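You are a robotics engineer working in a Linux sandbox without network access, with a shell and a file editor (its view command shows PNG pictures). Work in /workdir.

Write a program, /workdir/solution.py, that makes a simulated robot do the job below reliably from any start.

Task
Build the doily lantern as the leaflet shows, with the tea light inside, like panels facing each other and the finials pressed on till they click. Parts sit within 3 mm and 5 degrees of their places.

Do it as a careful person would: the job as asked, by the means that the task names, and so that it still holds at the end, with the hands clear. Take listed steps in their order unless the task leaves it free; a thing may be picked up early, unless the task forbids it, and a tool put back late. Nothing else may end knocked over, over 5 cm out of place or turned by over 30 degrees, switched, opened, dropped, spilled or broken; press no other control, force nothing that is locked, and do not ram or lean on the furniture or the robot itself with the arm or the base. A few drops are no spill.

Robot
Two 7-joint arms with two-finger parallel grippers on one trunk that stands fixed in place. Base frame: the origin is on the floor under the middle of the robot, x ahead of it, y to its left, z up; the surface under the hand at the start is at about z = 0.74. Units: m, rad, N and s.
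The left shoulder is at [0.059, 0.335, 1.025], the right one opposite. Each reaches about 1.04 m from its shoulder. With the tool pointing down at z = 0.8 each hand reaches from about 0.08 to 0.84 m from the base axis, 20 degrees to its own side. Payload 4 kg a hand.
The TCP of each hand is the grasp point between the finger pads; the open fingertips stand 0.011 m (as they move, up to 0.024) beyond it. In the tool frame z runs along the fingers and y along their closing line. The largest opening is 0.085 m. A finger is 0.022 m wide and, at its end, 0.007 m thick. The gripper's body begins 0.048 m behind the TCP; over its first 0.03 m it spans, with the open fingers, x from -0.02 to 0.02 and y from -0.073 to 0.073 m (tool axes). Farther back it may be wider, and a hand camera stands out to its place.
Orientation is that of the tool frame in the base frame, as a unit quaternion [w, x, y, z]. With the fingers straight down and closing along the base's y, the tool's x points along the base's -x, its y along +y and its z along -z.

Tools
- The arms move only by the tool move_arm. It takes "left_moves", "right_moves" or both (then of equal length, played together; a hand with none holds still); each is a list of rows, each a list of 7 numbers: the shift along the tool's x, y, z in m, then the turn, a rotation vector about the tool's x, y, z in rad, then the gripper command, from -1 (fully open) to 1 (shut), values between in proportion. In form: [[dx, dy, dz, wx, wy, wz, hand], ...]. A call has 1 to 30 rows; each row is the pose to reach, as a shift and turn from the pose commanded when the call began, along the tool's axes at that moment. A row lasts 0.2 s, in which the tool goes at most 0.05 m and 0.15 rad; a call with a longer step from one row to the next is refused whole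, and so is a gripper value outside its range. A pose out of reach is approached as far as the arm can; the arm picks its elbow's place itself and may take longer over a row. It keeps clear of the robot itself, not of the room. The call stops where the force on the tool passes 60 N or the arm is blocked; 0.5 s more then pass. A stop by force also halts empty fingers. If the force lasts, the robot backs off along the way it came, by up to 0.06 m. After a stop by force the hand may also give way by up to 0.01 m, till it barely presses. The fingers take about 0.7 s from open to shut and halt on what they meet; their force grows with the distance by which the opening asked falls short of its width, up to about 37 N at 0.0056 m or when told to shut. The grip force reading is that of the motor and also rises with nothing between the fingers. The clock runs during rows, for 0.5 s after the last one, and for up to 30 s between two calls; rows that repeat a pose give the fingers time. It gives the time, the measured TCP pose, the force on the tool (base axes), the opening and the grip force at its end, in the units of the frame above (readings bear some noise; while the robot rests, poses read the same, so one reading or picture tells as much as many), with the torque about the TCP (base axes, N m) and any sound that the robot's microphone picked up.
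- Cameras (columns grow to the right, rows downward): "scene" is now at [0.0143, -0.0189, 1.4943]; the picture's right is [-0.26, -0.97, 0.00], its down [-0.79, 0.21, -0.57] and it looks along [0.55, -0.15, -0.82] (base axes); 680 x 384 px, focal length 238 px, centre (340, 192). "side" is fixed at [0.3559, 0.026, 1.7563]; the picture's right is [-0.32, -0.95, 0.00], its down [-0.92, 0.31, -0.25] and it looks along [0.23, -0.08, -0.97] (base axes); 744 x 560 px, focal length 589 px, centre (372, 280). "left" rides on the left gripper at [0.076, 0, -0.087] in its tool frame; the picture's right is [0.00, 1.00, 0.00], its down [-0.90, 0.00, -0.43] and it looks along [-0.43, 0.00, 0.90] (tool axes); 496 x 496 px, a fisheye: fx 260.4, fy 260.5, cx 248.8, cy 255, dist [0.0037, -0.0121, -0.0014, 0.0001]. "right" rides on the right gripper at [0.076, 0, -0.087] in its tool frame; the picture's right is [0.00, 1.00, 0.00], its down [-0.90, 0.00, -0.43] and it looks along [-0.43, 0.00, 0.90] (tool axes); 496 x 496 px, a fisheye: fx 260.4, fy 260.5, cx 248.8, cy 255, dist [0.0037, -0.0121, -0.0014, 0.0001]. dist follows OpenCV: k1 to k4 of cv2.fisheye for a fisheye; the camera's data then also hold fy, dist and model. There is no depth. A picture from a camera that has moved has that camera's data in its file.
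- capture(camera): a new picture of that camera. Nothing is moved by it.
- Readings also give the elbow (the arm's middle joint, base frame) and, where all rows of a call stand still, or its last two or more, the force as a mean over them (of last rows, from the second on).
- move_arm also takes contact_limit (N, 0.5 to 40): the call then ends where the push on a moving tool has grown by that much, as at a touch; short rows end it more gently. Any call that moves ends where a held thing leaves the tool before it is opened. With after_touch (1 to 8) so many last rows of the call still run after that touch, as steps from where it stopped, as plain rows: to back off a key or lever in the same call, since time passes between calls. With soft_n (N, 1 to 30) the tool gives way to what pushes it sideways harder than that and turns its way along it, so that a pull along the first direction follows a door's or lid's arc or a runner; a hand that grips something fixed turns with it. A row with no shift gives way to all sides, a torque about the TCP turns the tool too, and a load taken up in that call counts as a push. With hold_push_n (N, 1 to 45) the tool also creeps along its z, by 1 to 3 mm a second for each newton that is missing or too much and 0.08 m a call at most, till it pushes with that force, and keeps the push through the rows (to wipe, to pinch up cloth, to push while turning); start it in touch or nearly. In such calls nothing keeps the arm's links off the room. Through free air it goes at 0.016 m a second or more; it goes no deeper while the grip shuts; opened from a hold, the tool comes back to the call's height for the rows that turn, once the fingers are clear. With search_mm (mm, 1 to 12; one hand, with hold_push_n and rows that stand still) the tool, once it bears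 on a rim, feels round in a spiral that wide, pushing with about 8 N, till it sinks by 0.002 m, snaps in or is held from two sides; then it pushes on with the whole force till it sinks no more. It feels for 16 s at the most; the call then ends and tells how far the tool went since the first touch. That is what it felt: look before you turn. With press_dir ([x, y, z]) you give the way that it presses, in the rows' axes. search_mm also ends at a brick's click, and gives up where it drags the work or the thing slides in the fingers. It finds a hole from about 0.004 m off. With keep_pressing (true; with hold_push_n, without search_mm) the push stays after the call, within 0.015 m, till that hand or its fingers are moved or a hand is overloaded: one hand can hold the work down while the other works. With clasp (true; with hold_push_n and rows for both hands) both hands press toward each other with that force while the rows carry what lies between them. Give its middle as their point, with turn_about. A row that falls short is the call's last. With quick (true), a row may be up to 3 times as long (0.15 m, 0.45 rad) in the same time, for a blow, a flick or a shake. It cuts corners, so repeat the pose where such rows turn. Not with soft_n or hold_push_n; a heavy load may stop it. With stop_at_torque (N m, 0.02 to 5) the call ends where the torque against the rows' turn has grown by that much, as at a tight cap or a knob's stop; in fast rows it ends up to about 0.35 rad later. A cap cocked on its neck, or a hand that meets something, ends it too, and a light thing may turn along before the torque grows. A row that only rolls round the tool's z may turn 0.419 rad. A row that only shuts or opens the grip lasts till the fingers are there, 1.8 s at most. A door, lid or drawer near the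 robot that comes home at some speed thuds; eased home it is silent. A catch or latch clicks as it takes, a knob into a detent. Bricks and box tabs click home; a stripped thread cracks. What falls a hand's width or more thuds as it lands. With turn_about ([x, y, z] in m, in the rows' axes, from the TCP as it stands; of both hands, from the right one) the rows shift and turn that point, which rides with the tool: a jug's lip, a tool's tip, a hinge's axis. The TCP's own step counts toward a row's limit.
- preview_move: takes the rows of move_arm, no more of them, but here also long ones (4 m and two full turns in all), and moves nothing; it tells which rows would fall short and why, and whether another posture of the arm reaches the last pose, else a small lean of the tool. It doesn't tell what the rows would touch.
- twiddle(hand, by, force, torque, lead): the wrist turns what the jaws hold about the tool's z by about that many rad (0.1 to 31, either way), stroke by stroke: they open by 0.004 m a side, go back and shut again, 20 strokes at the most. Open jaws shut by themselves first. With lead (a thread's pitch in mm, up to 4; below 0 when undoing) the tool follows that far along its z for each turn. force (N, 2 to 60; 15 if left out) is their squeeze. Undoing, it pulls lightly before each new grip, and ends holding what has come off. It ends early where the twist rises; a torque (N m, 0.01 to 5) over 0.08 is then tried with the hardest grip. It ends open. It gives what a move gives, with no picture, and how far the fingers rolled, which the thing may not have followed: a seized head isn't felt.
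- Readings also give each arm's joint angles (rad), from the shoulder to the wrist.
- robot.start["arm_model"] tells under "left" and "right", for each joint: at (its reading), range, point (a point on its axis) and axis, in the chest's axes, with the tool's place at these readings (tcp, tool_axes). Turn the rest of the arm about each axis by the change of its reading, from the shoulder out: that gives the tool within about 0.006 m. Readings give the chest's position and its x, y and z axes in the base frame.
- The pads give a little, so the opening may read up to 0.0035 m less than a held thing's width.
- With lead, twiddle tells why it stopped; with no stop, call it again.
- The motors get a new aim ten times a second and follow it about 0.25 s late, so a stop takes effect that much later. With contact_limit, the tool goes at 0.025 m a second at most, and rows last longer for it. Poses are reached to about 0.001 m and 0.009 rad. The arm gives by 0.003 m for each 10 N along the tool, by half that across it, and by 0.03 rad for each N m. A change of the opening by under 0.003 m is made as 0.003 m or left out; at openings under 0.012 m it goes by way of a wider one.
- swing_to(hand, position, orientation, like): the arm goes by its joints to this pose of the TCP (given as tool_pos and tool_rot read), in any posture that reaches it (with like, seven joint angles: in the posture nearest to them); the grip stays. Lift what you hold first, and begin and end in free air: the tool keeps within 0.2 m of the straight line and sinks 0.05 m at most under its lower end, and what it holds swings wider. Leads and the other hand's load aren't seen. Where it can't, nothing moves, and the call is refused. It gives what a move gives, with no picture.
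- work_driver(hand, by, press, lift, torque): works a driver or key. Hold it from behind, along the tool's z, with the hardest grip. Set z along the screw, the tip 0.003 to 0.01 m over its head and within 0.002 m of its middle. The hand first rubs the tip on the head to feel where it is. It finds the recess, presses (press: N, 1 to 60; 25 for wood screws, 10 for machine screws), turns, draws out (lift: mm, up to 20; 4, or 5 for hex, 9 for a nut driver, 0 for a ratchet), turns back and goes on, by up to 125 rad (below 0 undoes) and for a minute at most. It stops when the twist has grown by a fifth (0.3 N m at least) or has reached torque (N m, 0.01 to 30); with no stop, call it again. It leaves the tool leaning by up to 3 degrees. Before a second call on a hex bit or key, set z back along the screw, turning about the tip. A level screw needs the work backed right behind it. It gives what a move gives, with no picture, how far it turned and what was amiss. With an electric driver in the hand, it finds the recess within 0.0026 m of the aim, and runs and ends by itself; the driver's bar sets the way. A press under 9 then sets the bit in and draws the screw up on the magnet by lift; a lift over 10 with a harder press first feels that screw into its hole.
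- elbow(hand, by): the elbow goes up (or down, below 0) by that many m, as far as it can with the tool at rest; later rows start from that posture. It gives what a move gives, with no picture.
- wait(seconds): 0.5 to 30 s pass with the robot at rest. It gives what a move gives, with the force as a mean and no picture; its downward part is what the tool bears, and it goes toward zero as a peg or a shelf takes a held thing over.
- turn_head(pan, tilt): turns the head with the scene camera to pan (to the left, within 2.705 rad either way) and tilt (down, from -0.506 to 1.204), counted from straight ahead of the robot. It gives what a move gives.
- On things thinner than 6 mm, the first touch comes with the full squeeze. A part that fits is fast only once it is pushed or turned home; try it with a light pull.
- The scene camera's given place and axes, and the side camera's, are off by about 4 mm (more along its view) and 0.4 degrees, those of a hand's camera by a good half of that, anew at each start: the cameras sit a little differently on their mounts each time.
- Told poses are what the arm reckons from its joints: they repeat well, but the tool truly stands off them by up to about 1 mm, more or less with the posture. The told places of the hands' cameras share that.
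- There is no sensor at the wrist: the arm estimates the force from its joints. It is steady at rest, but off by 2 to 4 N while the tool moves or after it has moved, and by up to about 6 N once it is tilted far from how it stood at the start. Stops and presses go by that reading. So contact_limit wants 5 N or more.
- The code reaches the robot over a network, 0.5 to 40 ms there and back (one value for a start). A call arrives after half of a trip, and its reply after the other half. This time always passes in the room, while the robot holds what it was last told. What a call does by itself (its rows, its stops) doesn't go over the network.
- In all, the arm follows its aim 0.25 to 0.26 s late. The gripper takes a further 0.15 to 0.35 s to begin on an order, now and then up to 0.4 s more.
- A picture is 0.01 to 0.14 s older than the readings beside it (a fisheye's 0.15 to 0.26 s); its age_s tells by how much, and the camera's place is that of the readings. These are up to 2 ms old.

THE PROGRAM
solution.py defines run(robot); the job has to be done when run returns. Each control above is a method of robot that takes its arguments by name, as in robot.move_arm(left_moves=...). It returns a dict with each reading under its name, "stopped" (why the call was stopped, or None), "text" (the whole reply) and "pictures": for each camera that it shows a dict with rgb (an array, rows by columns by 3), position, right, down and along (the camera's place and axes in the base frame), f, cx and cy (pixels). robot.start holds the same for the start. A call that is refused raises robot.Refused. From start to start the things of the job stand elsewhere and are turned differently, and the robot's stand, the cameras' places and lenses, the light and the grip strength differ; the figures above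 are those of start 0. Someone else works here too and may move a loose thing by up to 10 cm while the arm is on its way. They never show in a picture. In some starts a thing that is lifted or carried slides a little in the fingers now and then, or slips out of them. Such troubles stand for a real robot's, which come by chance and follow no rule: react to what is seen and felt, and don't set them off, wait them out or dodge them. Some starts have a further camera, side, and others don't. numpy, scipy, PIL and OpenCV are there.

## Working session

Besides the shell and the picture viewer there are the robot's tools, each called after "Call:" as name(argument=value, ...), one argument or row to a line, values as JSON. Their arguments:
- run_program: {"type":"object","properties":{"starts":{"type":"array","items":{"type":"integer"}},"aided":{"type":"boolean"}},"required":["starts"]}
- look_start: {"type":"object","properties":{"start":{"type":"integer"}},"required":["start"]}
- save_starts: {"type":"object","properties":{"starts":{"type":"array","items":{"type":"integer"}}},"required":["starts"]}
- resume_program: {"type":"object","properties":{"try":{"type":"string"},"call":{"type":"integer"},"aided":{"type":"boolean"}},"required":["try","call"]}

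Start 0 reads:
time_s: 0.0
left_tool_pos: [0.4311, 0.1597, 1.0798]
left_tool_rot: [0.0, 0.0, 1.0, 0.0]
left_ft_force: [0.0, 0.0, 0.0]
left_ft_torque: [0.0, 0.0, 0.0]
left_width: 0.0851
left_grasp_force: 0.0
left_joint angles: [-0.281, 0.403, -1.059, 1.456, 0.351, 1.485, 2.368]
left_elbow: [0.211, 0.383, 1.414]
right_tool_pos: [0.4731, -0.2689, 1.0118]
right_tool_rot: [0.001, 0.0, 1.0, 0.002]
right_ft_force: [0.0, 0.0, 0.0]
right_ft_torque: [0.0, 0.0, 0.0]
right_width: 0.0851
right_grasp_force: 0.0
right_joint angles: [-0.637, 0.599, -1.281, 1.599, 0.581, 1.381, 2.433]
right_elbow: [0.241, -0.476, 1.3761]
chest position: [0.0002, -0.0, 1.0248]
chest axes: [[1.0, 0.0004, 0.0], [-0.0004, 1.0, 0.0], [0.0, 0.0, 1.0]]
head pan, tilt: [-0.264, 0.96]
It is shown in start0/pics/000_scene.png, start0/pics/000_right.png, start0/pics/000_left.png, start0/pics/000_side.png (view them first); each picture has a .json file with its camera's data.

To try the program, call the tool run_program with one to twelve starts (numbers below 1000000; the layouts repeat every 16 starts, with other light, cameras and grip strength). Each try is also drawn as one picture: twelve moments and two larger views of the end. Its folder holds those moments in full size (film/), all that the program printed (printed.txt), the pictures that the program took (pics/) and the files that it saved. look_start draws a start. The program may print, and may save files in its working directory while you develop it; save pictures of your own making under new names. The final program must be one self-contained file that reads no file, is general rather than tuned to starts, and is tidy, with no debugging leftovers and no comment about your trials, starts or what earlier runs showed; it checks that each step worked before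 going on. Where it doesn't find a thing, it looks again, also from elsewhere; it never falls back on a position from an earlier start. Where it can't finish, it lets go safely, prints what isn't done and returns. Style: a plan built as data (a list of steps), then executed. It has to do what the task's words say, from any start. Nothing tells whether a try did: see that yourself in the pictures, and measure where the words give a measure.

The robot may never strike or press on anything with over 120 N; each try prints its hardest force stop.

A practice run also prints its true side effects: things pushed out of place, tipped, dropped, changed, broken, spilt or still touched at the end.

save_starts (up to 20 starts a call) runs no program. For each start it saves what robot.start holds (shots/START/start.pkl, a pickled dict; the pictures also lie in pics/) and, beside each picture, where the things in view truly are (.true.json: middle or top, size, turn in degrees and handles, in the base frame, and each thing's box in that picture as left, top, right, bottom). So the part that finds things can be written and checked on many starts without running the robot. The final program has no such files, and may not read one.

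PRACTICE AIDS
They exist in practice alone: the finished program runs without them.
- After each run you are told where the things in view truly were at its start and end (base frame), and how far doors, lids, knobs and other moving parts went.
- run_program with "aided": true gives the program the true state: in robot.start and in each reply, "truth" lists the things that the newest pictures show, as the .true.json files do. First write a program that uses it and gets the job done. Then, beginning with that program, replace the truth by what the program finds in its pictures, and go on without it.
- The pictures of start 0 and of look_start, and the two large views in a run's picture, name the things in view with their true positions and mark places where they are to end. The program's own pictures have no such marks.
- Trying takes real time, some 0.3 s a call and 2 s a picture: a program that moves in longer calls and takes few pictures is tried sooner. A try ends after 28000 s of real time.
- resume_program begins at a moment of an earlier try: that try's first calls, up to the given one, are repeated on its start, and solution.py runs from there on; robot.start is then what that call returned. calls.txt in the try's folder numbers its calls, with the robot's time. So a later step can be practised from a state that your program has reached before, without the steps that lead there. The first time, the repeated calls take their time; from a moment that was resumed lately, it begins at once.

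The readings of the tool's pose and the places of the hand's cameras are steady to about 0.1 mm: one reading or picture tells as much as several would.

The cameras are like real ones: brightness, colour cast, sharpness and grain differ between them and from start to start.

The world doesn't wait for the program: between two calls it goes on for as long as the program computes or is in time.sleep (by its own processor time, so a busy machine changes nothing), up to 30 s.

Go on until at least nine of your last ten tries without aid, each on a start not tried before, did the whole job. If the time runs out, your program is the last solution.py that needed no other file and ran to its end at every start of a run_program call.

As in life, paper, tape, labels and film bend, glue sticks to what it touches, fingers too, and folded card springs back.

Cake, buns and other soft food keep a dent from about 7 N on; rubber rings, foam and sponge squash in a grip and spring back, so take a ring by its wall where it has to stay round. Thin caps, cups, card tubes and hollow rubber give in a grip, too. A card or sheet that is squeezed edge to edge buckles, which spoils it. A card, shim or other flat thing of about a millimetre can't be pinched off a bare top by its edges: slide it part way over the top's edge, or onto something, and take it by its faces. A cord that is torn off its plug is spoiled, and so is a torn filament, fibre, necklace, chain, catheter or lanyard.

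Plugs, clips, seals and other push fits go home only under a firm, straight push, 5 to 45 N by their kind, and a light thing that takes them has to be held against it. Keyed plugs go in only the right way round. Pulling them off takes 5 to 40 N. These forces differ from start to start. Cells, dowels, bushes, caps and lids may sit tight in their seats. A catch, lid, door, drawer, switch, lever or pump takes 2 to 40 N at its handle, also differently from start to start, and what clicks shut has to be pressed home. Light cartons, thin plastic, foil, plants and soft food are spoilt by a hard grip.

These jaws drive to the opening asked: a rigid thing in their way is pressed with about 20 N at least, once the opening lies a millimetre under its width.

```bash
cd /workdir; ls -laR . | head -60; cat start0/pics/*.json; nproc; free -g; python3 -c "import cv2, scipy, numpy; print(cv2.__version__, scipy.__version__, numpy.__version__)"; pip list 2>/dev/null
```

```text
.:
total 16
drwxr-xr-x  4 agent agent 4096 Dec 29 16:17 .
drwxr-xr-x 22 root  root  4096 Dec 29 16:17 ..
drwxr-xr-x  2 agent agent 4096 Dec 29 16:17 pics
drwxr-xr-x  3 agent agent 4096 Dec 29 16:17 start0

./pics:
total 8
drwxr-xr-x 2 agent agent 4096 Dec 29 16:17 .
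drwxr-xr-x 4 agent agent 4096 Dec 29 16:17 ..

./start0:
total 12
drwxr-xr-x 3 agent agent 4096 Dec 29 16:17 .
drwxr-xr-x 4 agent agent 4096 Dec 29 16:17 ..
drwxr-xr-x 2 agent agent 4096 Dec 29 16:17 pics

./start0/pics:
total 1780
drwxr-xr-x 2 agent agent   4096 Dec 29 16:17 .
drwxr-xr-x 3 agent agent   4096 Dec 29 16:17 ..
-rw-r--r-- 1 agent agent    271 Jan  1  1970 000_left.json
-rw-r--r-- 1 agent agent 340326 Jan  1  1970 000_left.png
-rw-r--r-- 1 agent agent    273 Jan  1  1970 000_right.json
-rw-r--r-- 1 agent agent 368007 Jan  1  1970 000_right.png
-rw-r--r-- 1 agent agent    200 Jan  1  1970 000_scene.json
-rw-r--r-- 1 agent agent 431108 Jan  1  1970 000_scene.png
-rw-r--r-- 1 agent agent    198 Jan  1  1970 000_side.json
-rw-r--r-- 1 agent agent 649963 Jan  1  1970 000_side.png
{"position": [0.3558, 0.1601, 1.1675], "right": [-0.001, 1.0, 0.0004], "down": [0.9022, 0.0007, 0.4313], "along": [0.4313, 0.0008, -0.9022], "f": 260.4, "cx": 248.8, "cy": 255.0, "fy": 260.5, "dist": [0.0037, -0.0121, -0.0014, 0.0001], "model": "fisheye", "age_s": 0.219}{"position": [0.3974, -0.2697, 1.0986], "right": [0.0003, 1.0, 0.0044], "down": [0.9012, -0.0022, 0.4334], "along": [0.4334, 0.0039, -0.9012], "f": 260.4, "cx": 248.8, "cy": 255.0, "fy": 260.5, "dist": [0.0037, -0.0121, -0.0014, 0.0001], "model": "fisheye", "age_s": 0.197}{"position": [0.0143, -0.0189, 1.4943], "right": [-0.2601, -0.9656, 0.0], "down": [-0.7912, 0.2132, -0.5732], "along": [0.5535, -0.1491, -0.8194], "f": 237.8, "cx": 340.0, "cy": 192.0, "age_s": 0.094}{"position": [0.3559, 0.026, 1.7563], "right": [-0.3226, -0.9465, 0.0], "down": [-0.9171, 0.3126, -0.2473], "along": [0.2341, -0.0798, -0.9689], "f": 588.9, "cx": 372.0, "cy": 280.0, "age_s": 0.071}2
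               total        used        free      shared  buff/cache   available
Mem:               3           0           3           0           0           3
Swap:              0           0           0
4.12.0 1.16.1 2.3.5
```

View /workdir/start0/pics/000_scene.png

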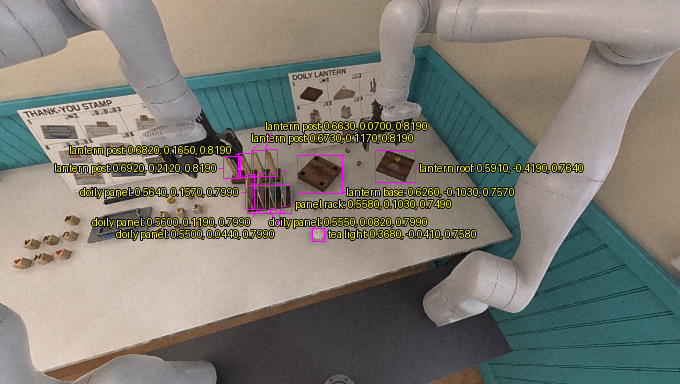

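View /workdir/start0/pics/000_side.png

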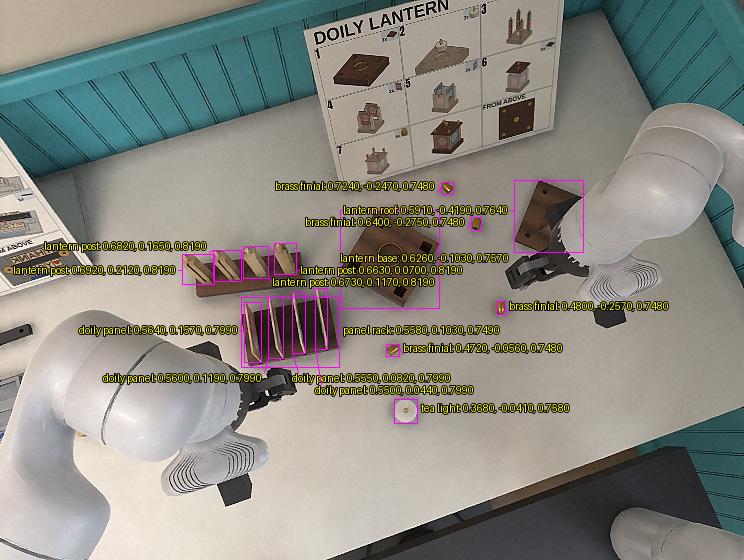

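View /workdir/start0/pics/000_left.png

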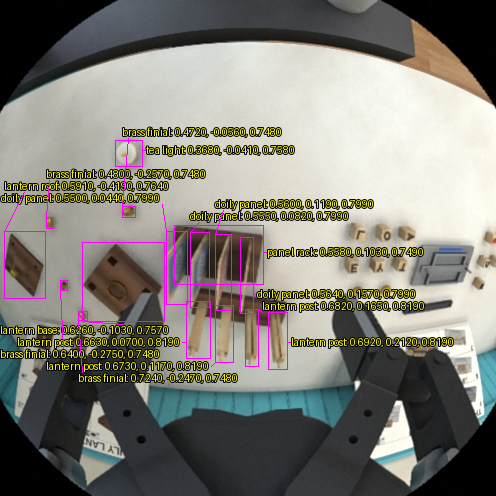

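View /workdir/start0/pics/000_right.png

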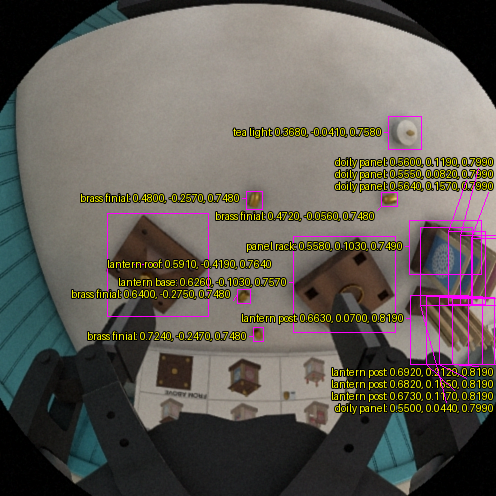

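Call:
save_starts(
  starts=[0,1,2,3,4,5,6,7,8,9,10,11,12,13,14,15],
)

```text
shots/0: start.pkl, pics/000_scene.true.json, pics/000_right.true.json, pics/000_left.true.json, pics/000_side.true.json
shots/1: start.pkl, pics/000_scene.true.json, pics/000_right.true.json, pics/000_left.true.json, pics/000_side.true.json
shots/2: start.pkl, pics/000_scene.true.json, pics/000_right.true.json, pics/000_left.true.json, pics/000_side.true.json
shots/3: start.pkl, pics/000_scene.true.json, pics/000_right.true.json, pics/000_left.true.json, pics/000_side.true.json
shots/4: start.pkl, pics/000_scene.true.json, pics/000_right.true.json, pics/000_left.true.json, pics/000_side.true.json
shots/5: start.pkl, pics/000_scene.true.json, pics/000_right.true.json, pics/000_left.true.json, pics/000_side.true.json
shots/6: start.pkl, pics/000_scene.true.json, pics/000_right.true.json, pics/000_left.true.json, pics/000_side.true.json
shots/7: start.pkl, pics/000_scene.true.json, pics/000_right.true.json, pics/000_left.true.json, pics/000_side.true.json
shots/8: start.pkl, pics/000_scene.true.json, pics/000_right.true.json, pics/000_left.true.json, pics/000_side.true.json
shots/9: start.pkl, pics/000_scene.true.json, pics/000_right.true.json, pics/000_left.true.json, pics/000_side.true.json
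shots/10: start.pkl, pics/000_scene.true.json, pics/000_right.true.json, pics/000_left.true.json, pics/000_side.true.json
shots/11: start.pkl, pics/000_scene.true.json, pics/000_right.true.json, pics/000_left.true.json, pics/000_side.true.json
shots/12: start.pkl, pics/000_scene.true.json, pics/000_right.true.json, pics/000_left.true.json, pics/000_side.true.json
shots/13: start.pkl, pics/000_scene.true.json, pics/000_right.true.json, pics/000_left.true.json, pics/000_side.true.json
shots/14: start.pkl, pics/000_scene.true.json, pics/000_right.true.json, pics/000_left.true.json, pics/000_side.true.json
shots/15: start.pkl, pics/000_scene.true.json, pics/000_right.true.json, pics/000_left.true.json, pics/000_side.true.json
```

```bash
cd /workdir; ls shots/0 shots/0/pics; cat shots/0/pics/000_side.true.json; echo; python3 -c "
import pickle
d=pickle.load(open('shots/0/start.pkl','rb'))
for k,v in d.items():
    if k=='pictures':
        for c,p in v.items(): print(c,{a:(b.shape if a=='rgb' else b) for a,b in p.items()})
    else: print(k,':',v)
"
```

```text
shots/0:
pics
start.pkl

shots/0/pics:
000_left.json
000_left.png
000_left.true.json
000_right.json
000_right.png
000_right.true.json
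000_scene.json
000_scene.png
000_scene.true.json
000_side.json
000_side.png
000_side.true.json
{"time_s": 0.0, "things": [{"name": "lantern base", "centre": [0.626, -0.103, 0.757], "size": [0.128, 0.128, 0.035], "yaw": 41.0, "tilt": 0, "foot_top_z": [0.74, 0.775], "box": [340, 210, 439, 308]}, {"name": "lantern post", "centre": [0.692, 0.212, 0.819], "size": [0.018, 0.018, 0.149], "yaw": 79.0, "tilt": 0, "foot_top_z": [0.745, 0.894], "box": [182, 254, 214, 284]}, {"name": "lantern post", "centre": [0.682, 0.165, 0.819], "size": [0.018, 0.018, 0.149], "yaw": 79.0, "tilt": 0, "foot_top_z": [0.745, 0.894], "box": [213, 250, 241, 281]}, {"name": "lantern post", "centre": [0.673, 0.117, 0.819], "size": [0.018, 0.018, 0.149], "yaw": -11.0, "tilt": 0, "foot_top_z": [0.745, 0.894], "box": [243, 246, 268, 278]}, {"name": "lantern post", "centre": [0.663, 0.07, 0.819], "size": [0.018, 0.018, 0.149], "yaw": -101.0, "tilt": 0, "foot_top_z": [0.745, 0.894], "box": [274, 243, 296, 274]}, {"name": "tea light", "centre": [0.368, -0.041, 0.758], "size": [0.038, 0.038, 0.037], "yaw": 164.0, "tilt": 0, "foot_top_z": [0.74, 0.777], "box": [394, 399, 417, 423]}, {"name": "doily panel", "centre": [0.564, 0.157, 0.799], "size": [0.082, 0.003, 0.109], "yaw": -7.0, "tilt": 4, "foot_top_z": [0.745, 0.854], "box": [244, 302, 261, 362]}, {"name": "doily panel", "centre": [0.555, 0.082, 0.799], "size": [0.082, 0.003, 0.109], "yaw": -7.0, "tilt": 4, "foot_top_z": [0.745, 0.854], "box": [292, 293, 305, 353]}, {"name": "doily panel", "centre": [0.56, 0.119, 0.799], "size": [0.082, 0.003, 0.109], "yaw": -7.0, "tilt": 4, "foot_top_z": [0.745, 0.854], "box": [268, 297, 283, 358]}, {"name": "doily panel", "centre": [0.55, 0.044, 0.799], "size": [0.082, 0.003, 0.109], "yaw": -7.0, "tilt": 4, "foot_top_z": [0.745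, 0.854], "box": [315, 288, 327, 349]}, {"name": "lantern roof", "centre": [0.591, -0.419, 0.764], "size": [0.128, 0.128, 0.048], "yaw": -133.0, "tilt": 0, "foot_top_z": [0.74, 0.788], "box": [514, 180, 583, 252]}, {"name": "brass finial", "centre": [0.64, -0.275, 0.748], "size": [0.016, 0.016, 0.022], "yaw": -36.0, "tilt": 90, "foot_top_z": [0.74, 0.756], "box": [471, 217, 481, 230]}, {"name": "brass finial", "centre": [0.48, -0.257, 0.748], "size": [0.016, 0.016, 0.022], "yaw": 160.0, "tilt": 90, "foot_top_z": [0.74, 0.756], "box": [496, 301, 505, 314]}, {"name": "brass finial", "centre": [0.472, -0.056, 0.748], "size": [0.016, 0.016, 0.022], "yaw": -75.0, "tilt": 90, "foot_top_z": [0.74, 0.756], "box": [386, 344, 399, 356]}, {"name": "brass finial", "centre": [0.724, -0.247, 0.748], "size": [0.016, 0.016, 0.022], "yaw": 25.0, "tilt": 90, "foot_top_z": [0.74, 0.756], "box": [441, 182, 453, 194]}, {"name": "panel rack", "centre": [0.558, 0.103, 0.749], "size": [0.154, 0.09, 0.019], "yaw": -97.0, "tilt": 0, "foot_top_z": [0.74, 0.759], "box": [241, 297, 339, 367]}]}
stopped : None
text : time_s: 0.0
left_tool_pos: [0.4311, 0.1597, 1.0798]
left_tool_rot: [0.0, 0.0, 1.0, 0.0]
left_ft_force: [0.0, 0.0, 0.0]
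left_ft_torque: [0.0, 0.0, 0.0]
left_width: 0.0851
left_grasp_force: 0.0
left_joint angles: [-0.281, 0.403, -1.059, 1.456, 0.351, 1.485, 2.368]
left_elbow: [0.211, 0.383, 1.414]
right_tool_pos: [0.4731, -0.2689, 1.0118]
right_tool_rot: [0.001, 0.0, 1.0, 0.002]
right_ft_force: [0.0, 0.0, 0.0]
right_ft_torque: [0.0, 0.0, 0.0]
right_width: 0.0851
right_grasp_force: 0.0
right_joint angles: [-0.637, 0.599, -1.281, 1.599, 0.581, 1.381, 2.433]
right_elbow: [0.241, -0.476, 1.3761]
chest position: [0.0002, -0.0, 1.0248]
chest axes: [[1.0, 0.0004, 0.0], [-0.0004, 1.0, 0.0], [0.0, 0.0, 1.0]]
head pan, tilt: [-0.264, 0.96]
time_s : 0.0
left_tool_pos : [0.4311, 0.1597, 1.0798]
left_tool_rot : [0.0, 0.0, 1.0, 0.0]
left_ft_force : [0.0, 0.0, 0.0]
left_ft_torque : [0.0, 0.0, 0.0]
left_width : 0.0851
left_grasp_force : 0.0
left_joint angles : [-0.281, 0.403, -1.059, 1.456, 0.351, 1.485, 2.368]
left_elbow : [0.211, 0.383, 1.414]
right_tool_pos : [0.4731, -0.2689, 1.0118]
right_tool_rot : [0.001, 0.0, 1.0, 0.002]
right_ft_force : [0.0, 0.0, 0.0]
right_ft_torque : [0.0, 0.0, 0.0]
right_width : 0.0851
right_grasp_force : 0.0
right_joint angles : [-0.637, 0.599, -1.281, 1.599, 0.581, 1.381, 2.433]
right_elbow : [0.241, -0.476, 1.3761]
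chest position : [0.0002, -0.0, 1.0248]
chest axes : [[1.0, 0.0004, 0.0], [-0.0004, 1.0, 0.0], [0.0, 0.0, 1.0]]
head pan, tilt : [-0.264, 0.96]
scene {'position': array([ 0.0143, -0.0189,  1.4943]), 'right': array([-0.2601, -0.9656,  0.    ]), 'down': array([-0.7912,  0.2132, -0.5732]), 'along': array([ 0.5535, -0.1491, -0.8194]), 'f': 237.8, 'cx': 340.0, 'cy': 192.0, 'age_s': 0.094, 'rgb': (384, 680, 3)}
right {'position': array([ 0.3974, -0.2697,  1.0986]), 'right': array([3.0e-04, 1.0e+00, 4.4e-03]), 'down': array([ 0.9012, -0.0022,  0.4334]), 'along': array([ 0.4334,  0.0039, -0.9012]), 'f': 260.4, 'cx': 248.8, 'cy': 255.0, 'fy': 260.5, 'dist': array([ 0.0037, -0.0121, -0.0014,  0.0001]), 'model': 'fisheye', 'age_s': 0.197, 'rgb': (496, 496, 3)}
left {'position': array([0.3558, 0.1601, 1.1675]), 'right': array([-1.e-03,  1.e+00,  4.e-04]), 'down': array([9.022e-01, 7.000e-04, 4.313e-01]), 'along': array([ 4.313e-01,  8.000e-04, -9.022e-01]), 'f': 260.4, 'cx': 248.8, 'cy': 255.0, 'fy': 260.5, 'dist': array([ 0.0037, -0.0121, -0.0014,  0.0001]), 'model': 'fisheye', 'age_s': 0.219, 'rgb': (496, 496, 3)}
side {'position': array([0.3559, 0.026 , 1.7563]), 'right': array([-0.3226, -0.9465,  0.    ]), 'down': array([-0.9171,  0.3126, -0.2473]), 'along': array([ 0.2341, -0.0798, -0.9689]), 'f': 588.9, 'cx': 372.0, 'cy': 280.0, 'age_s': 0.071, 'rgb': (560, 744, 3)}
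arm_model : {'left': {'at': [-0.2817, 0.40282, -1.05924, 1.45648, 0.35081, 1.48493, 2.36876], 'range': [[-3.05433, 3.05433], [-2.19911, 2.19911], [-3.05433, 3.05433], [0.03491, 2.53073], [-3.05433, 3.05433], [-2.04204, 2.04204], [-3.05433, 3.05433]], 'point': [[0.06, 0.33, -0.1284], [0.0585, 0.3352, 0.0], [0.136, 0.3642, 0.1935], [0.2112, 0.3827, 0.3893], [0.3559, 0.2334, 0.3736], [0.4313, 0.1596, 0.3645], [0.4313, 0.1596, 0.197]], 'axis': [[0.0, 0.0, -1.0], [-0.2781, 0.9606, 0.0], [0.3766, 0.109, 0.9199], [0.6344, 0.6933, -0.3419], [0.7136, -0.6953, -0.0857], [0.6979, 0.7162, 0.0006], [0.0005, 0.0004, -1.0]], 'slides': [False, False, False, False, False, False, False], 'tcp': [0.4313, 0.1596, 0.055], 'tool_axes': [[-1.0, -0.0003, -0.0005], [-0.0003, 1.0, 0.0004], [0.0005, 0.0004, -1.0]]}, 'right': {'at': [-0.63757, 0.599, -1.28142, 1.59942, 0.58067, 1.38056, 2.43299], 'range': [[-3.05433, 3.05433], [-2.19911, 2.19911], [-3.05433, 3.05433], [0.03491, 2.53073], [-3.05433, 3.05433], [-2.04204, 2.04204], [-3.05433, 3.05433]], 'point': [[0.06, -0.33, -0.1284], [0.0568, -0.3343, 0.0], [0.1483, -0.4101, 0.1737], [0.2407, -0.4762, 0.3509], [0.3933, -0.3385, 0.3159], [0.4723, -0.2707, 0.2964], [0.4726, -0.2698, 0.1289]], 'axis': [[0.0, 0.0, 1.0], [0.5953, 0.8035, 0.0], [-0.4531, 0.3356, -0.8259], [-0.4662, 0.7004, 0.5404], [-0.7466, -0.6392, 0.1845], [-0.6502, 0.7598, 0.0015], [-0.0026, -0.0042, 1.0]], 'slides': [False, False, False, False, False, False, False], 'tcp': [0.473, -0.2692, -0.0131], 'tool_axes': [[-1.0, 0.0009, -0.0026], [0.0009, 1.0, 0.0042], [0.0026, 0.0042, -1.0]]}}
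```

```bash
cd /workdir; python3 -c "
import cv2, numpy as np
ims=[cv2.imread(f'shots/{i}/pics/000_side.png') for i in range(16)]
for k in range(4):
    a=ims[4*k:4*k+4]
    cv2.imwrite(f'/tmp/side{k}.png',np.vstack([np.hstack(a[:2]),np.hstack(a[2:])]))
"
```

```text
(no output)
```

View /tmp/side0.png

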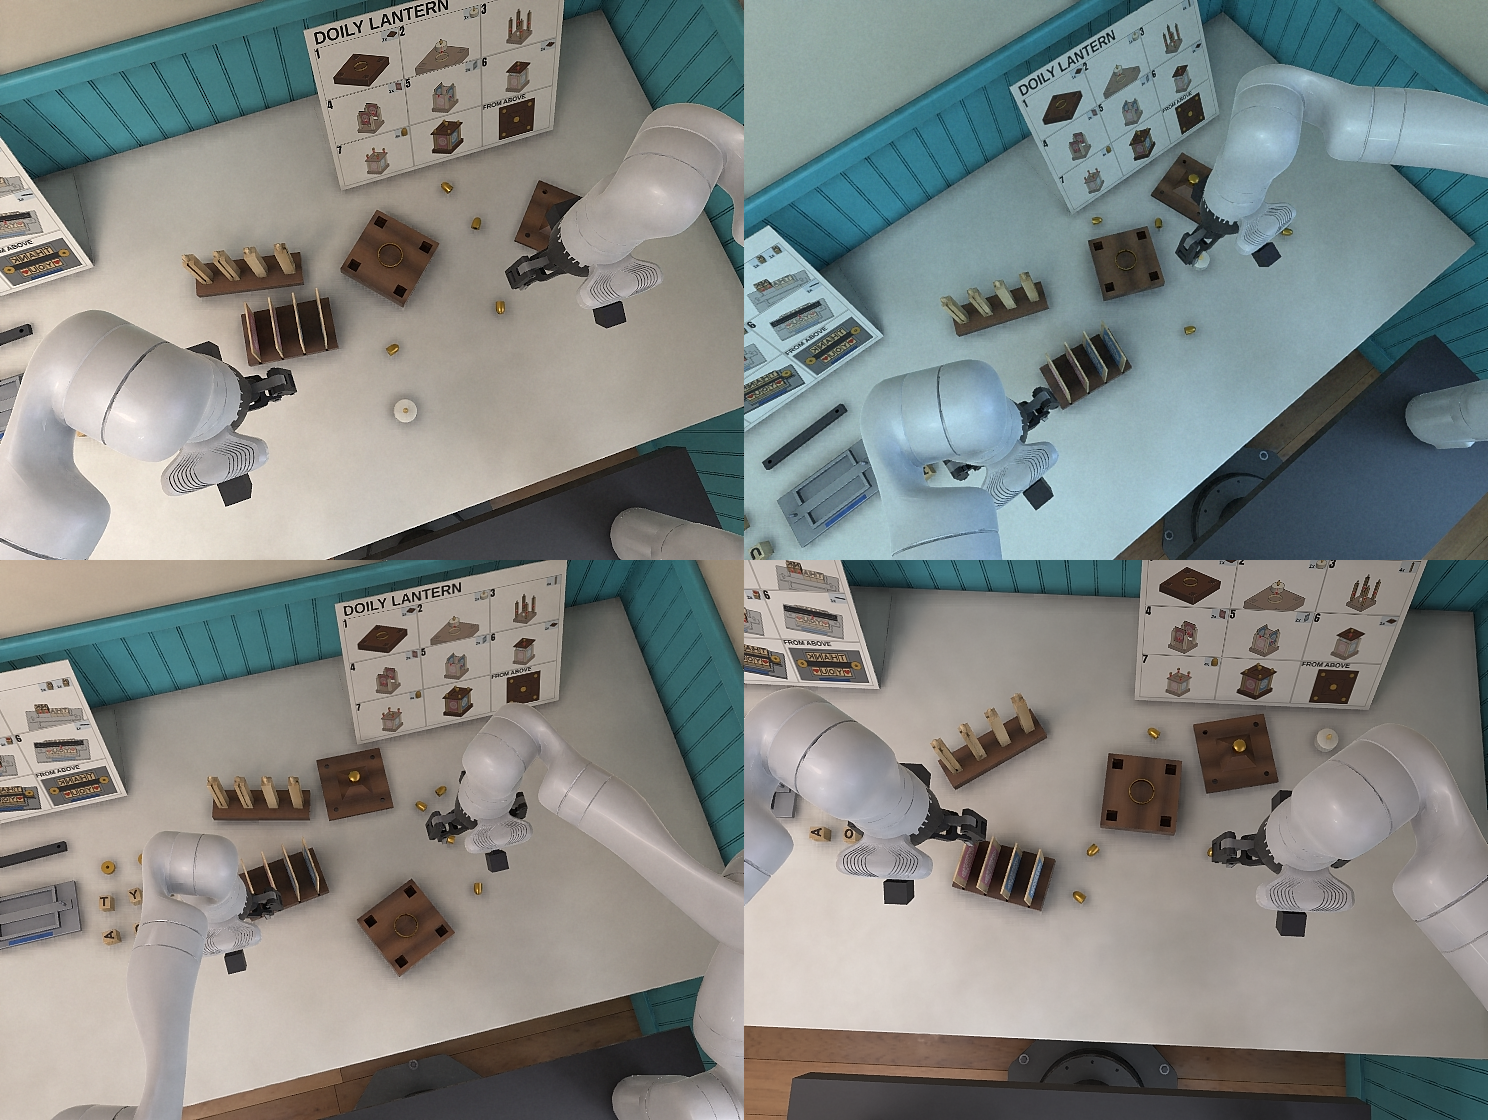

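View /tmp/side1.png

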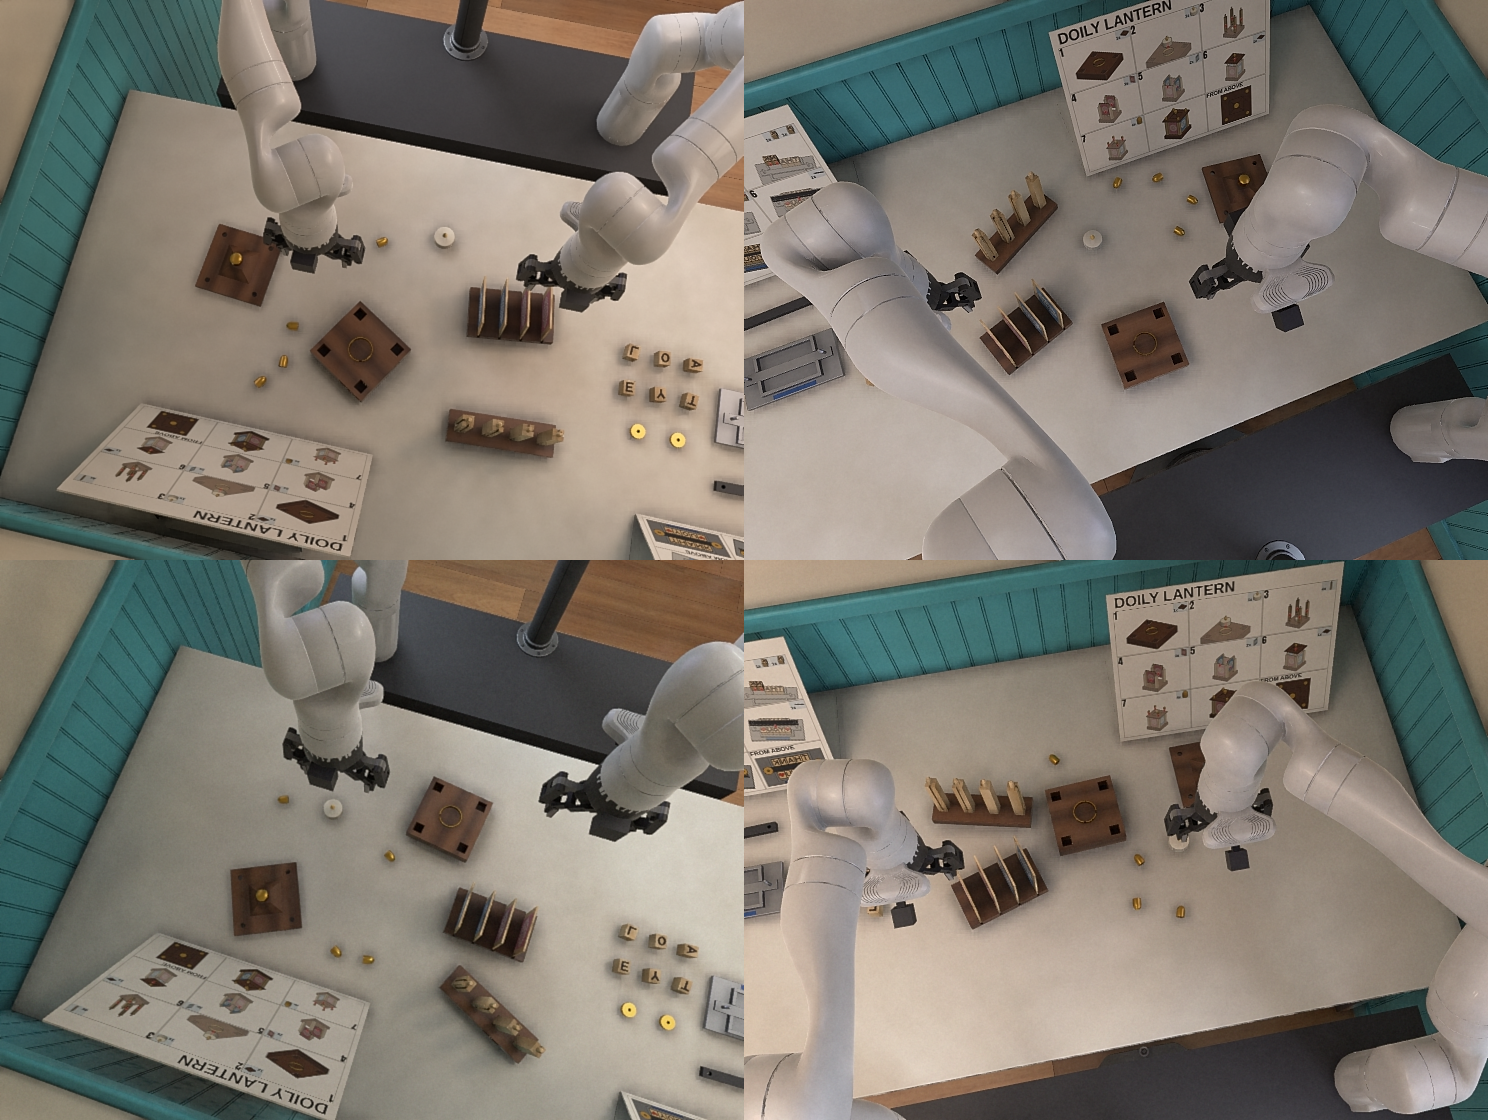

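```bash
cd /workdir; python3 -c "
import json,pickle,glob
for i in range(16):
    d=pickle.load(open(f'shots/{i}/start.pkl','rb'))
    th={}
    for f in glob.glob(f'shots/{i}/pics/*.true.json'):
        for t in json.load(open(f))['things']:
            th[(t['name'],tuple(t['centre']))]=t
    print('==',i,list(d['pictures']),d['left_tool_pos'],d['right_tool_pos'],d['head pan, tilt'],d['chest position'])
    for n in sorted(set(k[0] for k in th)):
        ts=[t for k,t in th.items() if k[0]==n]
        print('  ',n,ts[0]['size'],' '.join('(%.3f %.3f %.3f y%d t%d)'%(*t['centre'],t['yaw'],t['tilt']) for t in ts))
"
```

```text
== 0 ['scene', 'right', 'left', 'side'] [0.4311, 0.1597, 1.0798] [0.4731, -0.2689, 1.0118] [-0.264, 0.96] [0.0002, -0.0, 1.0248]
   brass finial [0.016, 0.016, 0.022] (0.640 -0.275 0.748 y-36 t90) (0.480 -0.257 0.748 y160 t90) (0.472 -0.056 0.748 y-75 t90) (0.724 -0.247 0.748 y25 t90)
   doily panel [0.082, 0.003, 0.109] (0.564 0.157 0.799 y-7 t4) (0.555 0.082 0.799 y-7 t4) (0.560 0.119 0.799 y-7 t4) (0.550 0.044 0.799 y-7 t4)
   lantern base [0.128, 0.128, 0.035] (0.626 -0.103 0.757 y41 t0)
   lantern post [0.018, 0.018, 0.149] (0.692 0.212 0.819 y79 t0) (0.682 0.165 0.819 y79 t0) (0.673 0.117 0.819 y-11 t0) (0.663 0.070 0.819 y-101 t0)
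   lantern roof [0.128, 0.128, 0.048] (0.591 -0.419 0.764 y-133 t0)
   panel rack [0.154, 0.09, 0.019] (0.558 0.103 0.749 y-97 t0)
   tea light [0.038, 0.038, 0.037] (0.368 -0.041 0.758 y164 t0)
== 1 ['scene', 'right', 'left', 'side'] [0.4709, 0.2712, 1.0497] [0.5252, -0.1368, 1.0096] [-0.335, 0.887] [-0.0001, -0.0001, 1.0246]
   brass finial [0.016, 0.016, 0.022] (0.771 -0.085 0.748 y-128 t90) (0.468 -0.085 0.748 y-112 t90) (0.687 -0.184 0.748 y-34 t90) (0.503 -0.384 0.748 y-137 t90)
   doily panel [0.082, 0.003, 0.109] (0.541 0.178 0.799 y-7 t4) (0.531 0.102 0.799 y-7 t4) (0.536 0.140 0.799 y-7 t4) (0.527 0.065 0.799 y-7 t4)
   lantern base [0.128, 0.128, 0.035] (0.656 -0.070 0.757 y-23 t0)
   lantern post [0.018, 0.018, 0.149] (0.760 0.255 0.819 y70 t0) (0.743 0.210 0.819 y70 t0) (0.727 0.165 0.819 y-20 t0) (0.711 0.120 0.819 y-110 t0)
   lantern roof [0.128, 0.128, 0.048] (0.709 -0.294 0.764 y18 t0)
   letter l block [0.02, 0.024, 0.033] (0.560 0.355 0.756 y-97 t0)
   tea light [0.038, 0.038, 0.037] (0.568 -0.196 0.758 y-26 t0)
== 2 ['scene', 'right', 'left', 'side'] [0.4802, 0.2553, 1.0148] [0.5293, -0.1239, 1.0271] [0.065, 0.904] [-0.0, -0.0, 1.0248]
   brass finial [0.016, 0.016, 0.022] (0.698 -0.147 0.748 y-87 t90) (0.677 -0.100 0.748 y43 t90) (0.491 -0.162 0.748 y162 t90) (0.600 -0.135 0.748 y59 t90)
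   doily panel [0.082, 0.003, 0.109] (0.579 0.246 0.799 y8 t4) (0.589 0.170 0.799 y8 t4) (0.584 0.208 0.799 y8 t4) (0.594 0.133 0.799 y8 t4)
   lantern base [0.128, 0.128, 0.035] (0.452 -0.011 0.757 y-66 t0)
   lantern post [0.018, 0.018, 0.149] (0.766 0.269 0.819 y76 t0) (0.755 0.222 0.819 y76 t0) (0.744 0.176 0.819 y-14 t0) (0.733 0.129 0.819 y-104 t0)
   lantern roof [0.128, 0.128, 0.048] (0.753 0.014 0.764 y-91 t0)
   panel rack [0.154, 0.09, 0.019] (0.586 0.192 0.749 y-82 t0)
   tea light [0.038, 0.038, 0.037] (0.635 -0.244 0.758 y26 t0)
== 3 ['scene', 'right', 'left', 'side'] [0.5104, 0.1853, 1.0502] [0.4952, -0.2247, 1.0622] [0.002, 0.864] [-0.0001, -0.0001, 1.0249]
   brass finial [0.016, 0.016, 0.022] (0.553 0.002 0.748 y143 t90) (0.561 -0.204 0.748 y130 t90) (0.771 -0.095 0.748 y56 t90) (0.474 0.021 0.748 y56 t90)
   doily panel [0.082, 0.003, 0.109] (0.519 0.201 0.799 y-13 t4) (0.503 0.127 0.799 y-13 t4) (0.511 0.164 0.799 y-13 t4) (0.494 0.090 0.799 y-13 t4)
   lantern base [0.128, 0.128, 0.035] (0.655 -0.078 0.757 y-4 t0)
   lantern post [0.018, 0.018, 0.149] (0.687 0.245 0.819 y124 t0) (0.713 0.205 0.819 y124 t0) (0.740 0.165 0.819 y34 t0) (0.767 0.126 0.819 y-56 t0)
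   lantern roof [0.128, 0.128, 0.048] (0.740 -0.242 0.764 y102 t0)
   panel rack [0.154, 0.09, 0.019] (0.507 0.148 0.749 y-103 t0)
   tea light [0.038, 0.038, 0.037] (0.770 -0.401 0.758 y168 t0)
== 4 ['scene', 'right', 'left', 'side'] [0.4993, 0.2144, 1.015] [0.5201, -0.1546, 1.0036] [-0.035, 0.939] [0.0, -0.0001, 1.0246]
   brass finial [0.016, 0.016, 0.022] (0.656 -0.201 0.748 y-171 t90) (0.590 -0.202 0.748 y-83 t90) (0.700 -0.232 0.748 y141 t90) (0.398 -0.074 0.748 y127 t90)
   doily panel [0.082, 0.003, 0.109] (0.481 0.237 0.799 y7 t4) (0.490 0.161 0.799 y7 t4) (0.485 0.199 0.799 y7 t4) (0.495 0.124 0.799 y7 t4)
   lantern base [0.128, 0.128, 0.035] (0.610 -0.069 0.757 y58 t0)
   lantern post [0.018, 0.018, 0.149] (0.695 0.273 0.819 y94 t0) (0.698 0.225 0.819 y94 t0) (0.701 0.177 0.819 y4 t0) (0.704 0.129 0.819 y-86 t0)
   lantern roof [0.128, 0.128, 0.048] (0.498 -0.325 0.764 y-5 t0)
   panel rack [0.154, 0.09, 0.019] (0.487 0.183 0.749 y-83 t0)
   tea light [0.038, 0.038, 0.037] (0.367 0.037 0.758 y-81 t0)
== 5 ['scene', 'right', 'left', 'side'] [0.4895, 0.3639, 1.0376] [0.3739, -0.0414, 1.0871] [0.129, 0.935] [-0.0001, 0.0001, 1.0247]
   brass finial [0.016, 0.016, 0.022] (0.702 -0.082 0.748 y84 t90) (0.629 -0.131 0.748 y-140 t90) (0.575 -0.080 0.748 y-142 t90) (0.721 0.000 0.748 y133 t90)
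   doily panel [0.082, 0.003, 0.109] (0.477 0.325 0.799 y19 t4) (0.501 0.253 0.799 y19 t4) (0.489 0.289 0.799 y19 t4) (0.514 0.217 0.799 y19 t4)
   lantern base [0.128, 0.128, 0.035] (0.385 0.074 0.757 y-91 t0)
   lantern post [0.018, 0.018, 0.149] (0.659 0.289 0.819 y120 t0) (0.683 0.247 0.819 y120 t0) (0.707 0.205 0.819 y30 t0) (0.731 0.164 0.819 y-60 t0)
   lantern roof [0.128, 0.128, 0.048] (0.620 -0.235 0.764 y173 t0)
   letter l block [0.02, 0.024, 0.033] (0.510 0.455 0.756 y-97 t0)
   tea light [0.038, 0.038, 0.037] (0.621 0.091 0.758 y-5 t0)
== 6 ['scene', 'right', 'left', 'side'] [0.4506, 0.0914, 1.0787] [0.4805, -0.2536, 1.0422] [-0.499, 0.853] [0.0, -0.0, 1.0247]
   brass finial [0.016, 0.016, 0.022] (0.704 -0.138 0.748 y84 t90) (0.459 -0.397 0.748 y-68 t90) (0.709 -0.199 0.748 y61 t90) (0.505 -0.158 0.748 y58 t90)
   doily panel [0.082, 0.003, 0.109] (0.576 0.112 0.799 y-3 t4) (0.572 0.036 0.799 y-3 t4) (0.574 0.074 0.799 y-3 t4) (0.570 -0.001 0.799 y-3 t4)
   lantern base [0.128, 0.128, 0.035] (0.399 -0.071 0.757 y172 t0)
   lantern post [0.018, 0.018, 0.149] (0.760 0.159 0.819 y64 t0) (0.739 0.116 0.819 y64 t0) (0.717 0.073 0.819 y-26 t0) (0.696 0.030 0.819 y-116 t0)
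   lantern roof [0.128, 0.128, 0.048] (0.655 -0.360 0.764 y25 t0)
   panel rack [0.154, 0.09, 0.019] (0.573 0.058 0.749 y-93 t0)
   tea light [0.038, 0.038, 0.037] (0.449 -0.295 0.758 y141 t0)
== 7 ['scene', 'right', 'left', 'side'] [0.448, 0.3074, 1.0703] [0.4425, -0.1224, 1.0677] [0.049, 0.93] [0.0001, 0.0, 1.0249]
   brass finial [0.016, 0.016, 0.022] (0.404 -0.090 0.748 y-35 t90) (0.516 -0.034 0.748 y24 t90) (0.748 0.090 0.748 y35 t90) (0.431 -0.014 0.748 y173 t90)
   doily panel [0.082, 0.003, 0.109] (0.491 0.280 0.799 y17 t4) (0.514 0.207 0.799 y17 t4) (0.503 0.244 0.799 y17 t4) (0.525 0.171 0.799 y17 t4)
   lantern base [0.128, 0.128, 0.035] (0.618 0.049 0.757 y93 t0)
   lantern post [0.018, 0.018, 0.149] (0.683 0.308 0.819 y76 t0) (0.672 0.262 0.819 y76 t0) (0.660 0.215 0.819 y-14 t0) (0.649 0.168 0.819 y-104 t0)
   lantern roof [0.128, 0.128, 0.048] (0.668 -0.201 0.764 y-89 t0)
   panel rack [0.154, 0.09, 0.019] (0.508 0.228 0.749 y-73 t0)
   tea light [0.038, 0.038, 0.037] (0.536 -0.114 0.758 y49 t0)
== 8 ['scene', 'right', 'left', 'side'] [0.4219, 0.1805, 1.0752] [0.5001, -0.2135, 1.0258] [-0.044, 0.892] [-0.0001, -0.0, 1.0249]
   brass finial [0.016, 0.016, 0.022] (0.412 -0.037 0.748 y86 t90) (0.479 -0.203 0.748 y-65 t90) (0.467 -0.060 0.748 y134 t90) (0.686 -0.113 0.748 y-111 t90)
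   doily panel [0.082, 0.003, 0.109] (0.569 0.248 0.799 y11 t4) (0.584 0.173 0.799 y11 t4) (0.577 0.210 0.799 y11 t4) (0.592 0.136 0.799 y11 t4)
   lantern base [0.128, 0.128, 0.035] (0.591 -0.032 0.757 y-87 t0)
   lantern post [0.018, 0.018, 0.149] (0.736 0.203 0.819 y106 t0) (0.750 0.157 0.819 y106 t0) (0.763 0.111 0.819 y16 t0) (0.776 0.065 0.819 y-74 t0)
   lantern roof [0.128, 0.128, 0.048] (0.648 -0.334 0.764 y-2 t0)
   panel rack [0.154, 0.09, 0.019] (0.580 0.195 0.749 y-79 t0)
   tea light [0.038, 0.038, 0.037] (0.735 -0.034 0.758 y8 t0)
== 9 ['scene', 'right', 'left', 'side'] [0.3283, 0.5531, 1.0757] [0.5449, -0.311, 0.9957] [-0.288, 1.035] [0.0, 0.0001, 1.0247]
   brass finial [0.016, 0.016, 0.022] (0.670 -0.204 0.748 y16 t90) (0.699 -0.110 0.748 y12 t90) (0.716 -0.209 0.748 y4 t90) (0.684 -0.022 0.748 y-47 t90)
   doily panel [0.082, 0.003, 0.109] (0.601 0.100 0.799 y-17 t4) (0.580 0.027 0.799 y-17 t4) (0.591 0.063 0.799 y-17 t4) (0.569 -0.009 0.799 y-17 t4)
   lantern base [0.128, 0.128, 0.035] (0.468 -0.173 0.757 y4 t0)
   lantern post [0.018, 0.018, 0.149] (0.787 0.211 0.819 y57 t0) (0.760 0.171 0.819 y57 t0) (0.734 0.131 0.819 y-33 t0) (0.708 0.090 0.819 y-123 t0)
   lantern roof [0.128, 0.128, 0.048] (0.603 -0.416 0.764 y160 t0)
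   letter a block [0.02, 0.024, 0.033] (0.560 0.465 0.756 y2 t0)
   tea light [0.038, 0.038, 0.037] (0.775 0.020 0.758 y-171 t0)
== 10 ['scene', 'right', 'left', 'side'] [0.4928, 0.3268, 0.9957] [0.4366, -0.1439, 1.0576] [-0.059, 0.859] [0.0002, 0.0, 1.0246]
   brass finial [0.016, 0.016, 0.022] (0.521 -0.356 0.748 y22 t90) (0.543 -0.030 0.748 y122 t90) (0.586 -0.141 0.748 y43 t90) (0.542 -0.297 0.748 y-45 t90)
   doily panel [0.082, 0.003, 0.109] (0.528 0.198 0.799 y21 t4) (0.556 0.127 0.799 y21 t4) (0.542 0.162 0.799 y21 t4) (0.569 0.091 0.799 y21 t4)
   lantern base [0.128, 0.128, 0.035] (0.764 -0.032 0.757 y176 t0)
   lantern post [0.018, 0.018, 0.149] (0.731 0.261 0.819 y94 t0) (0.734 0.213 0.819 y94 t0) (0.737 0.166 0.819 y4 t0) (0.741 0.118 0.819 y-86 t0)
   lantern roof [0.128, 0.128, 0.048] (0.767 -0.227 0.764 y30 t0)
   letter l block [0.02, 0.024, 0.033] (0.610 0.355 0.756 y-97 t0)
   tea light [0.038, 0.038, 0.037] (0.631 -0.202 0.758 y-56 t0)
== 11 ['scene', 'right', 'left', 'side'] [0.5066, 0.1952, 1.0295] [0.5331, -0.2658, 0.9881] [-0.147, 0.956] [-0.0001, -0.0, 1.0248]
   brass finial [0.016, 0.016, 0.022] (0.620 -0.054 0.748 y98 t90) (0.382 -0.258 0.748 y108 t90) (0.633 -0.129 0.748 y104 t90) (0.598 -0.173 0.748 y46 t90)
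   doily panel [0.082, 0.003, 0.109] (0.574 0.222 0.799 y-15 t4) (0.555 0.148 0.799 y-15 t4) (0.565 0.185 0.799 y-15 t4) (0.545 0.111 0.799 y-15 t4)
   lantern base [0.128, 0.128, 0.035] (0.411 -0.054 0.757 y45 t0)
   lantern post [0.018, 0.018, 0.149] (0.728 0.231 0.819 y70 t0) (0.711 0.186 0.819 y70 t0) (0.695 0.141 0.819 y-20 t0) (0.678 0.096 0.819 y-110 t0)
   lantern roof [0.128, 0.128, 0.048] (0.729 -0.264 0.764 y63 t0)
   panel rack [0.154, 0.09, 0.019] (0.561 0.169 0.749 y-105 t0)
   tea light [0.038, 0.038, 0.037] (0.518 -0.328 0.758 y153 t0)
== 12 ['scene', 'right', 'left', 'side'] [0.5135, 0.1788, 1.0137] [0.515, -0.1715, 1.0083] [-0.389, 0.857] [0.0, 0.0, 1.0248]
   brass finial [0.016, 0.016, 0.022] (0.717 -0.217 0.748 y-162 t90) (0.692 -0.157 0.748 y147 t90) (0.730 -0.008 0.748 y-64 t90) (0.485 -0.255 0.748 y-175 t90)
   doily panel [0.082, 0.003, 0.109] (0.511 0.206 0.799 y31 t4) (0.551 0.141 0.799 y31 t4) (0.531 0.174 0.799 y31 t4) (0.571 0.109 0.799 y31 t4)
   lantern base [0.128, 0.128, 0.035] (0.567 -0.085 0.757 y-61 t0)
   lantern post [0.018, 0.018, 0.149] (0.732 0.228 0.819 y72 t0) (0.717 0.182 0.819 y72 t0) (0.702 0.137 0.819 y-18 t0) (0.686 0.091 0.819 y-108 t0)
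   lantern roof [0.128, 0.128, 0.048] (0.568 -0.424 0.764 y-140 t0)
   panel rack [0.154, 0.09, 0.019] (0.539 0.160 0.749 y-59 t0)
   tea light [0.038, 0.038, 0.037] (0.723 -0.085 0.758 y-123 t0)
== 13 ['scene', 'right', 'left', 'side'] [0.4648, 0.2824, 1.0523] [0.5041, -0.2026, 0.9969] [-0.084, 0.883] [0.0001, 0.0, 1.0247]
   brass finial [0.016, 0.016, 0.022] (0.673 -0.371 0.748 y70 t90) (0.405 -0.223 0.748 y-140 t90) (0.460 -0.239 0.748 y53 t90) (0.630 -0.099 0.748 y146 t90)
   doily panel [0.082, 0.003, 0.109] (0.467 0.232 0.799 y37 t4) (0.512 0.171 0.799 y37 t4) (0.490 0.202 0.799 y37 t4) (0.535 0.141 0.799 y37 t4)
   lantern base [0.128, 0.128, 0.035] (0.520 -0.043 0.757 y179 t0)
   lantern post [0.018, 0.018, 0.149] (0.732 0.202 0.819 y117 t0) (0.754 0.159 0.819 y117 t0) (0.776 0.116 0.819 y27 t0) (0.798 0.074 0.819 y-63 t0)
   lantern roof [0.128, 0.128, 0.048] (0.708 -0.211 0.764 y102 t0)
   panel rack [0.154, 0.09, 0.019] (0.499 0.189 0.749 y-53 t0)
   tea light [0.038, 0.038, 0.037] (0.495 -0.184 0.758 y118 t0)
== 14 ['scene', 'right', 'left', 'side'] [0.4453, 0.1167, 1.0648] [0.4626, -0.286, 1.073] [-0.204, 0.892] [-0.0001, -0.0002, 1.0249]
   brass finial [0.016, 0.016, 0.022] (0.547 -0.518 0.748 y78 t90) (0.639 -0.153 0.748 y-63 t90) (0.658 -0.220 0.748 y-18 t90) (0.575 -0.389 0.748 y-128 t90)
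   doily panel [0.082, 0.003, 0.109] (0.528 0.112 0.799 y17 t4) (0.550 0.039 0.799 y17 t4) (0.539 0.076 0.799 y17 t4) (0.561 0.003 0.799 y17 t4)
   lantern base [0.128, 0.128, 0.035] (0.516 -0.161 0.757 y-31 t0)
   lantern post [0.018, 0.018, 0.149] (0.685 0.155 0.819 y110 t0) (0.702 0.110 0.819 y110 t0) (0.718 0.065 0.819 y20 t0) (0.734 0.020 0.819 y-70 t0)
   lantern roof [0.128, 0.128, 0.048] (0.681 -0.396 0.764 y178 t0)
   panel rack [0.154, 0.09, 0.019] (0.544 0.060 0.749 y-73 t0)
   tea light [0.038, 0.038, 0.037] (0.694 -0.064 0.758 y-171 t0)
== 15 ['scene', 'right', 'left', 'side'] [0.4135, 0.201, 1.075] [0.528, -0.1276, 1.0002] [-0.016, 0.89] [-0.0, 0.0001, 1.0247]
   brass finial [0.016, 0.016, 0.022] (0.567 -0.200 0.748 y7 t90) (0.518 -0.287 0.748 y-64 t90) (0.733 -0.085 0.748 y-178 t90) (0.492 -0.030 0.748 y-89 t90)
   doily panel [0.082, 0.003, 0.109] (0.521 0.319 0.799 y32 t4) (0.562 0.254 0.799 y32 t4) (0.541 0.287 0.799 y32 t4) (0.582 0.222 0.799 y32 t4)
   lantern base [0.128, 0.128, 0.035] (0.601 -0.001 0.757 y19 t0)
   lantern post [0.018, 0.018, 0.149] (0.742 0.260 0.819 y122 t0) (0.767 0.219 0.819 y122 t0) (0.793 0.179 0.819 y32 t0) (0.818 0.138 0.819 y-58 t0)
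   lantern roof [0.128, 0.128, 0.048] (0.703 -0.279 0.764 y-99 t0)
   panel rack [0.154, 0.09, 0.019] (0.550 0.273 0.749 y-58 t0)
   tea light [0.038, 0.038, 0.037] (0.409 -0.158 0.758 y-161 t0)
```

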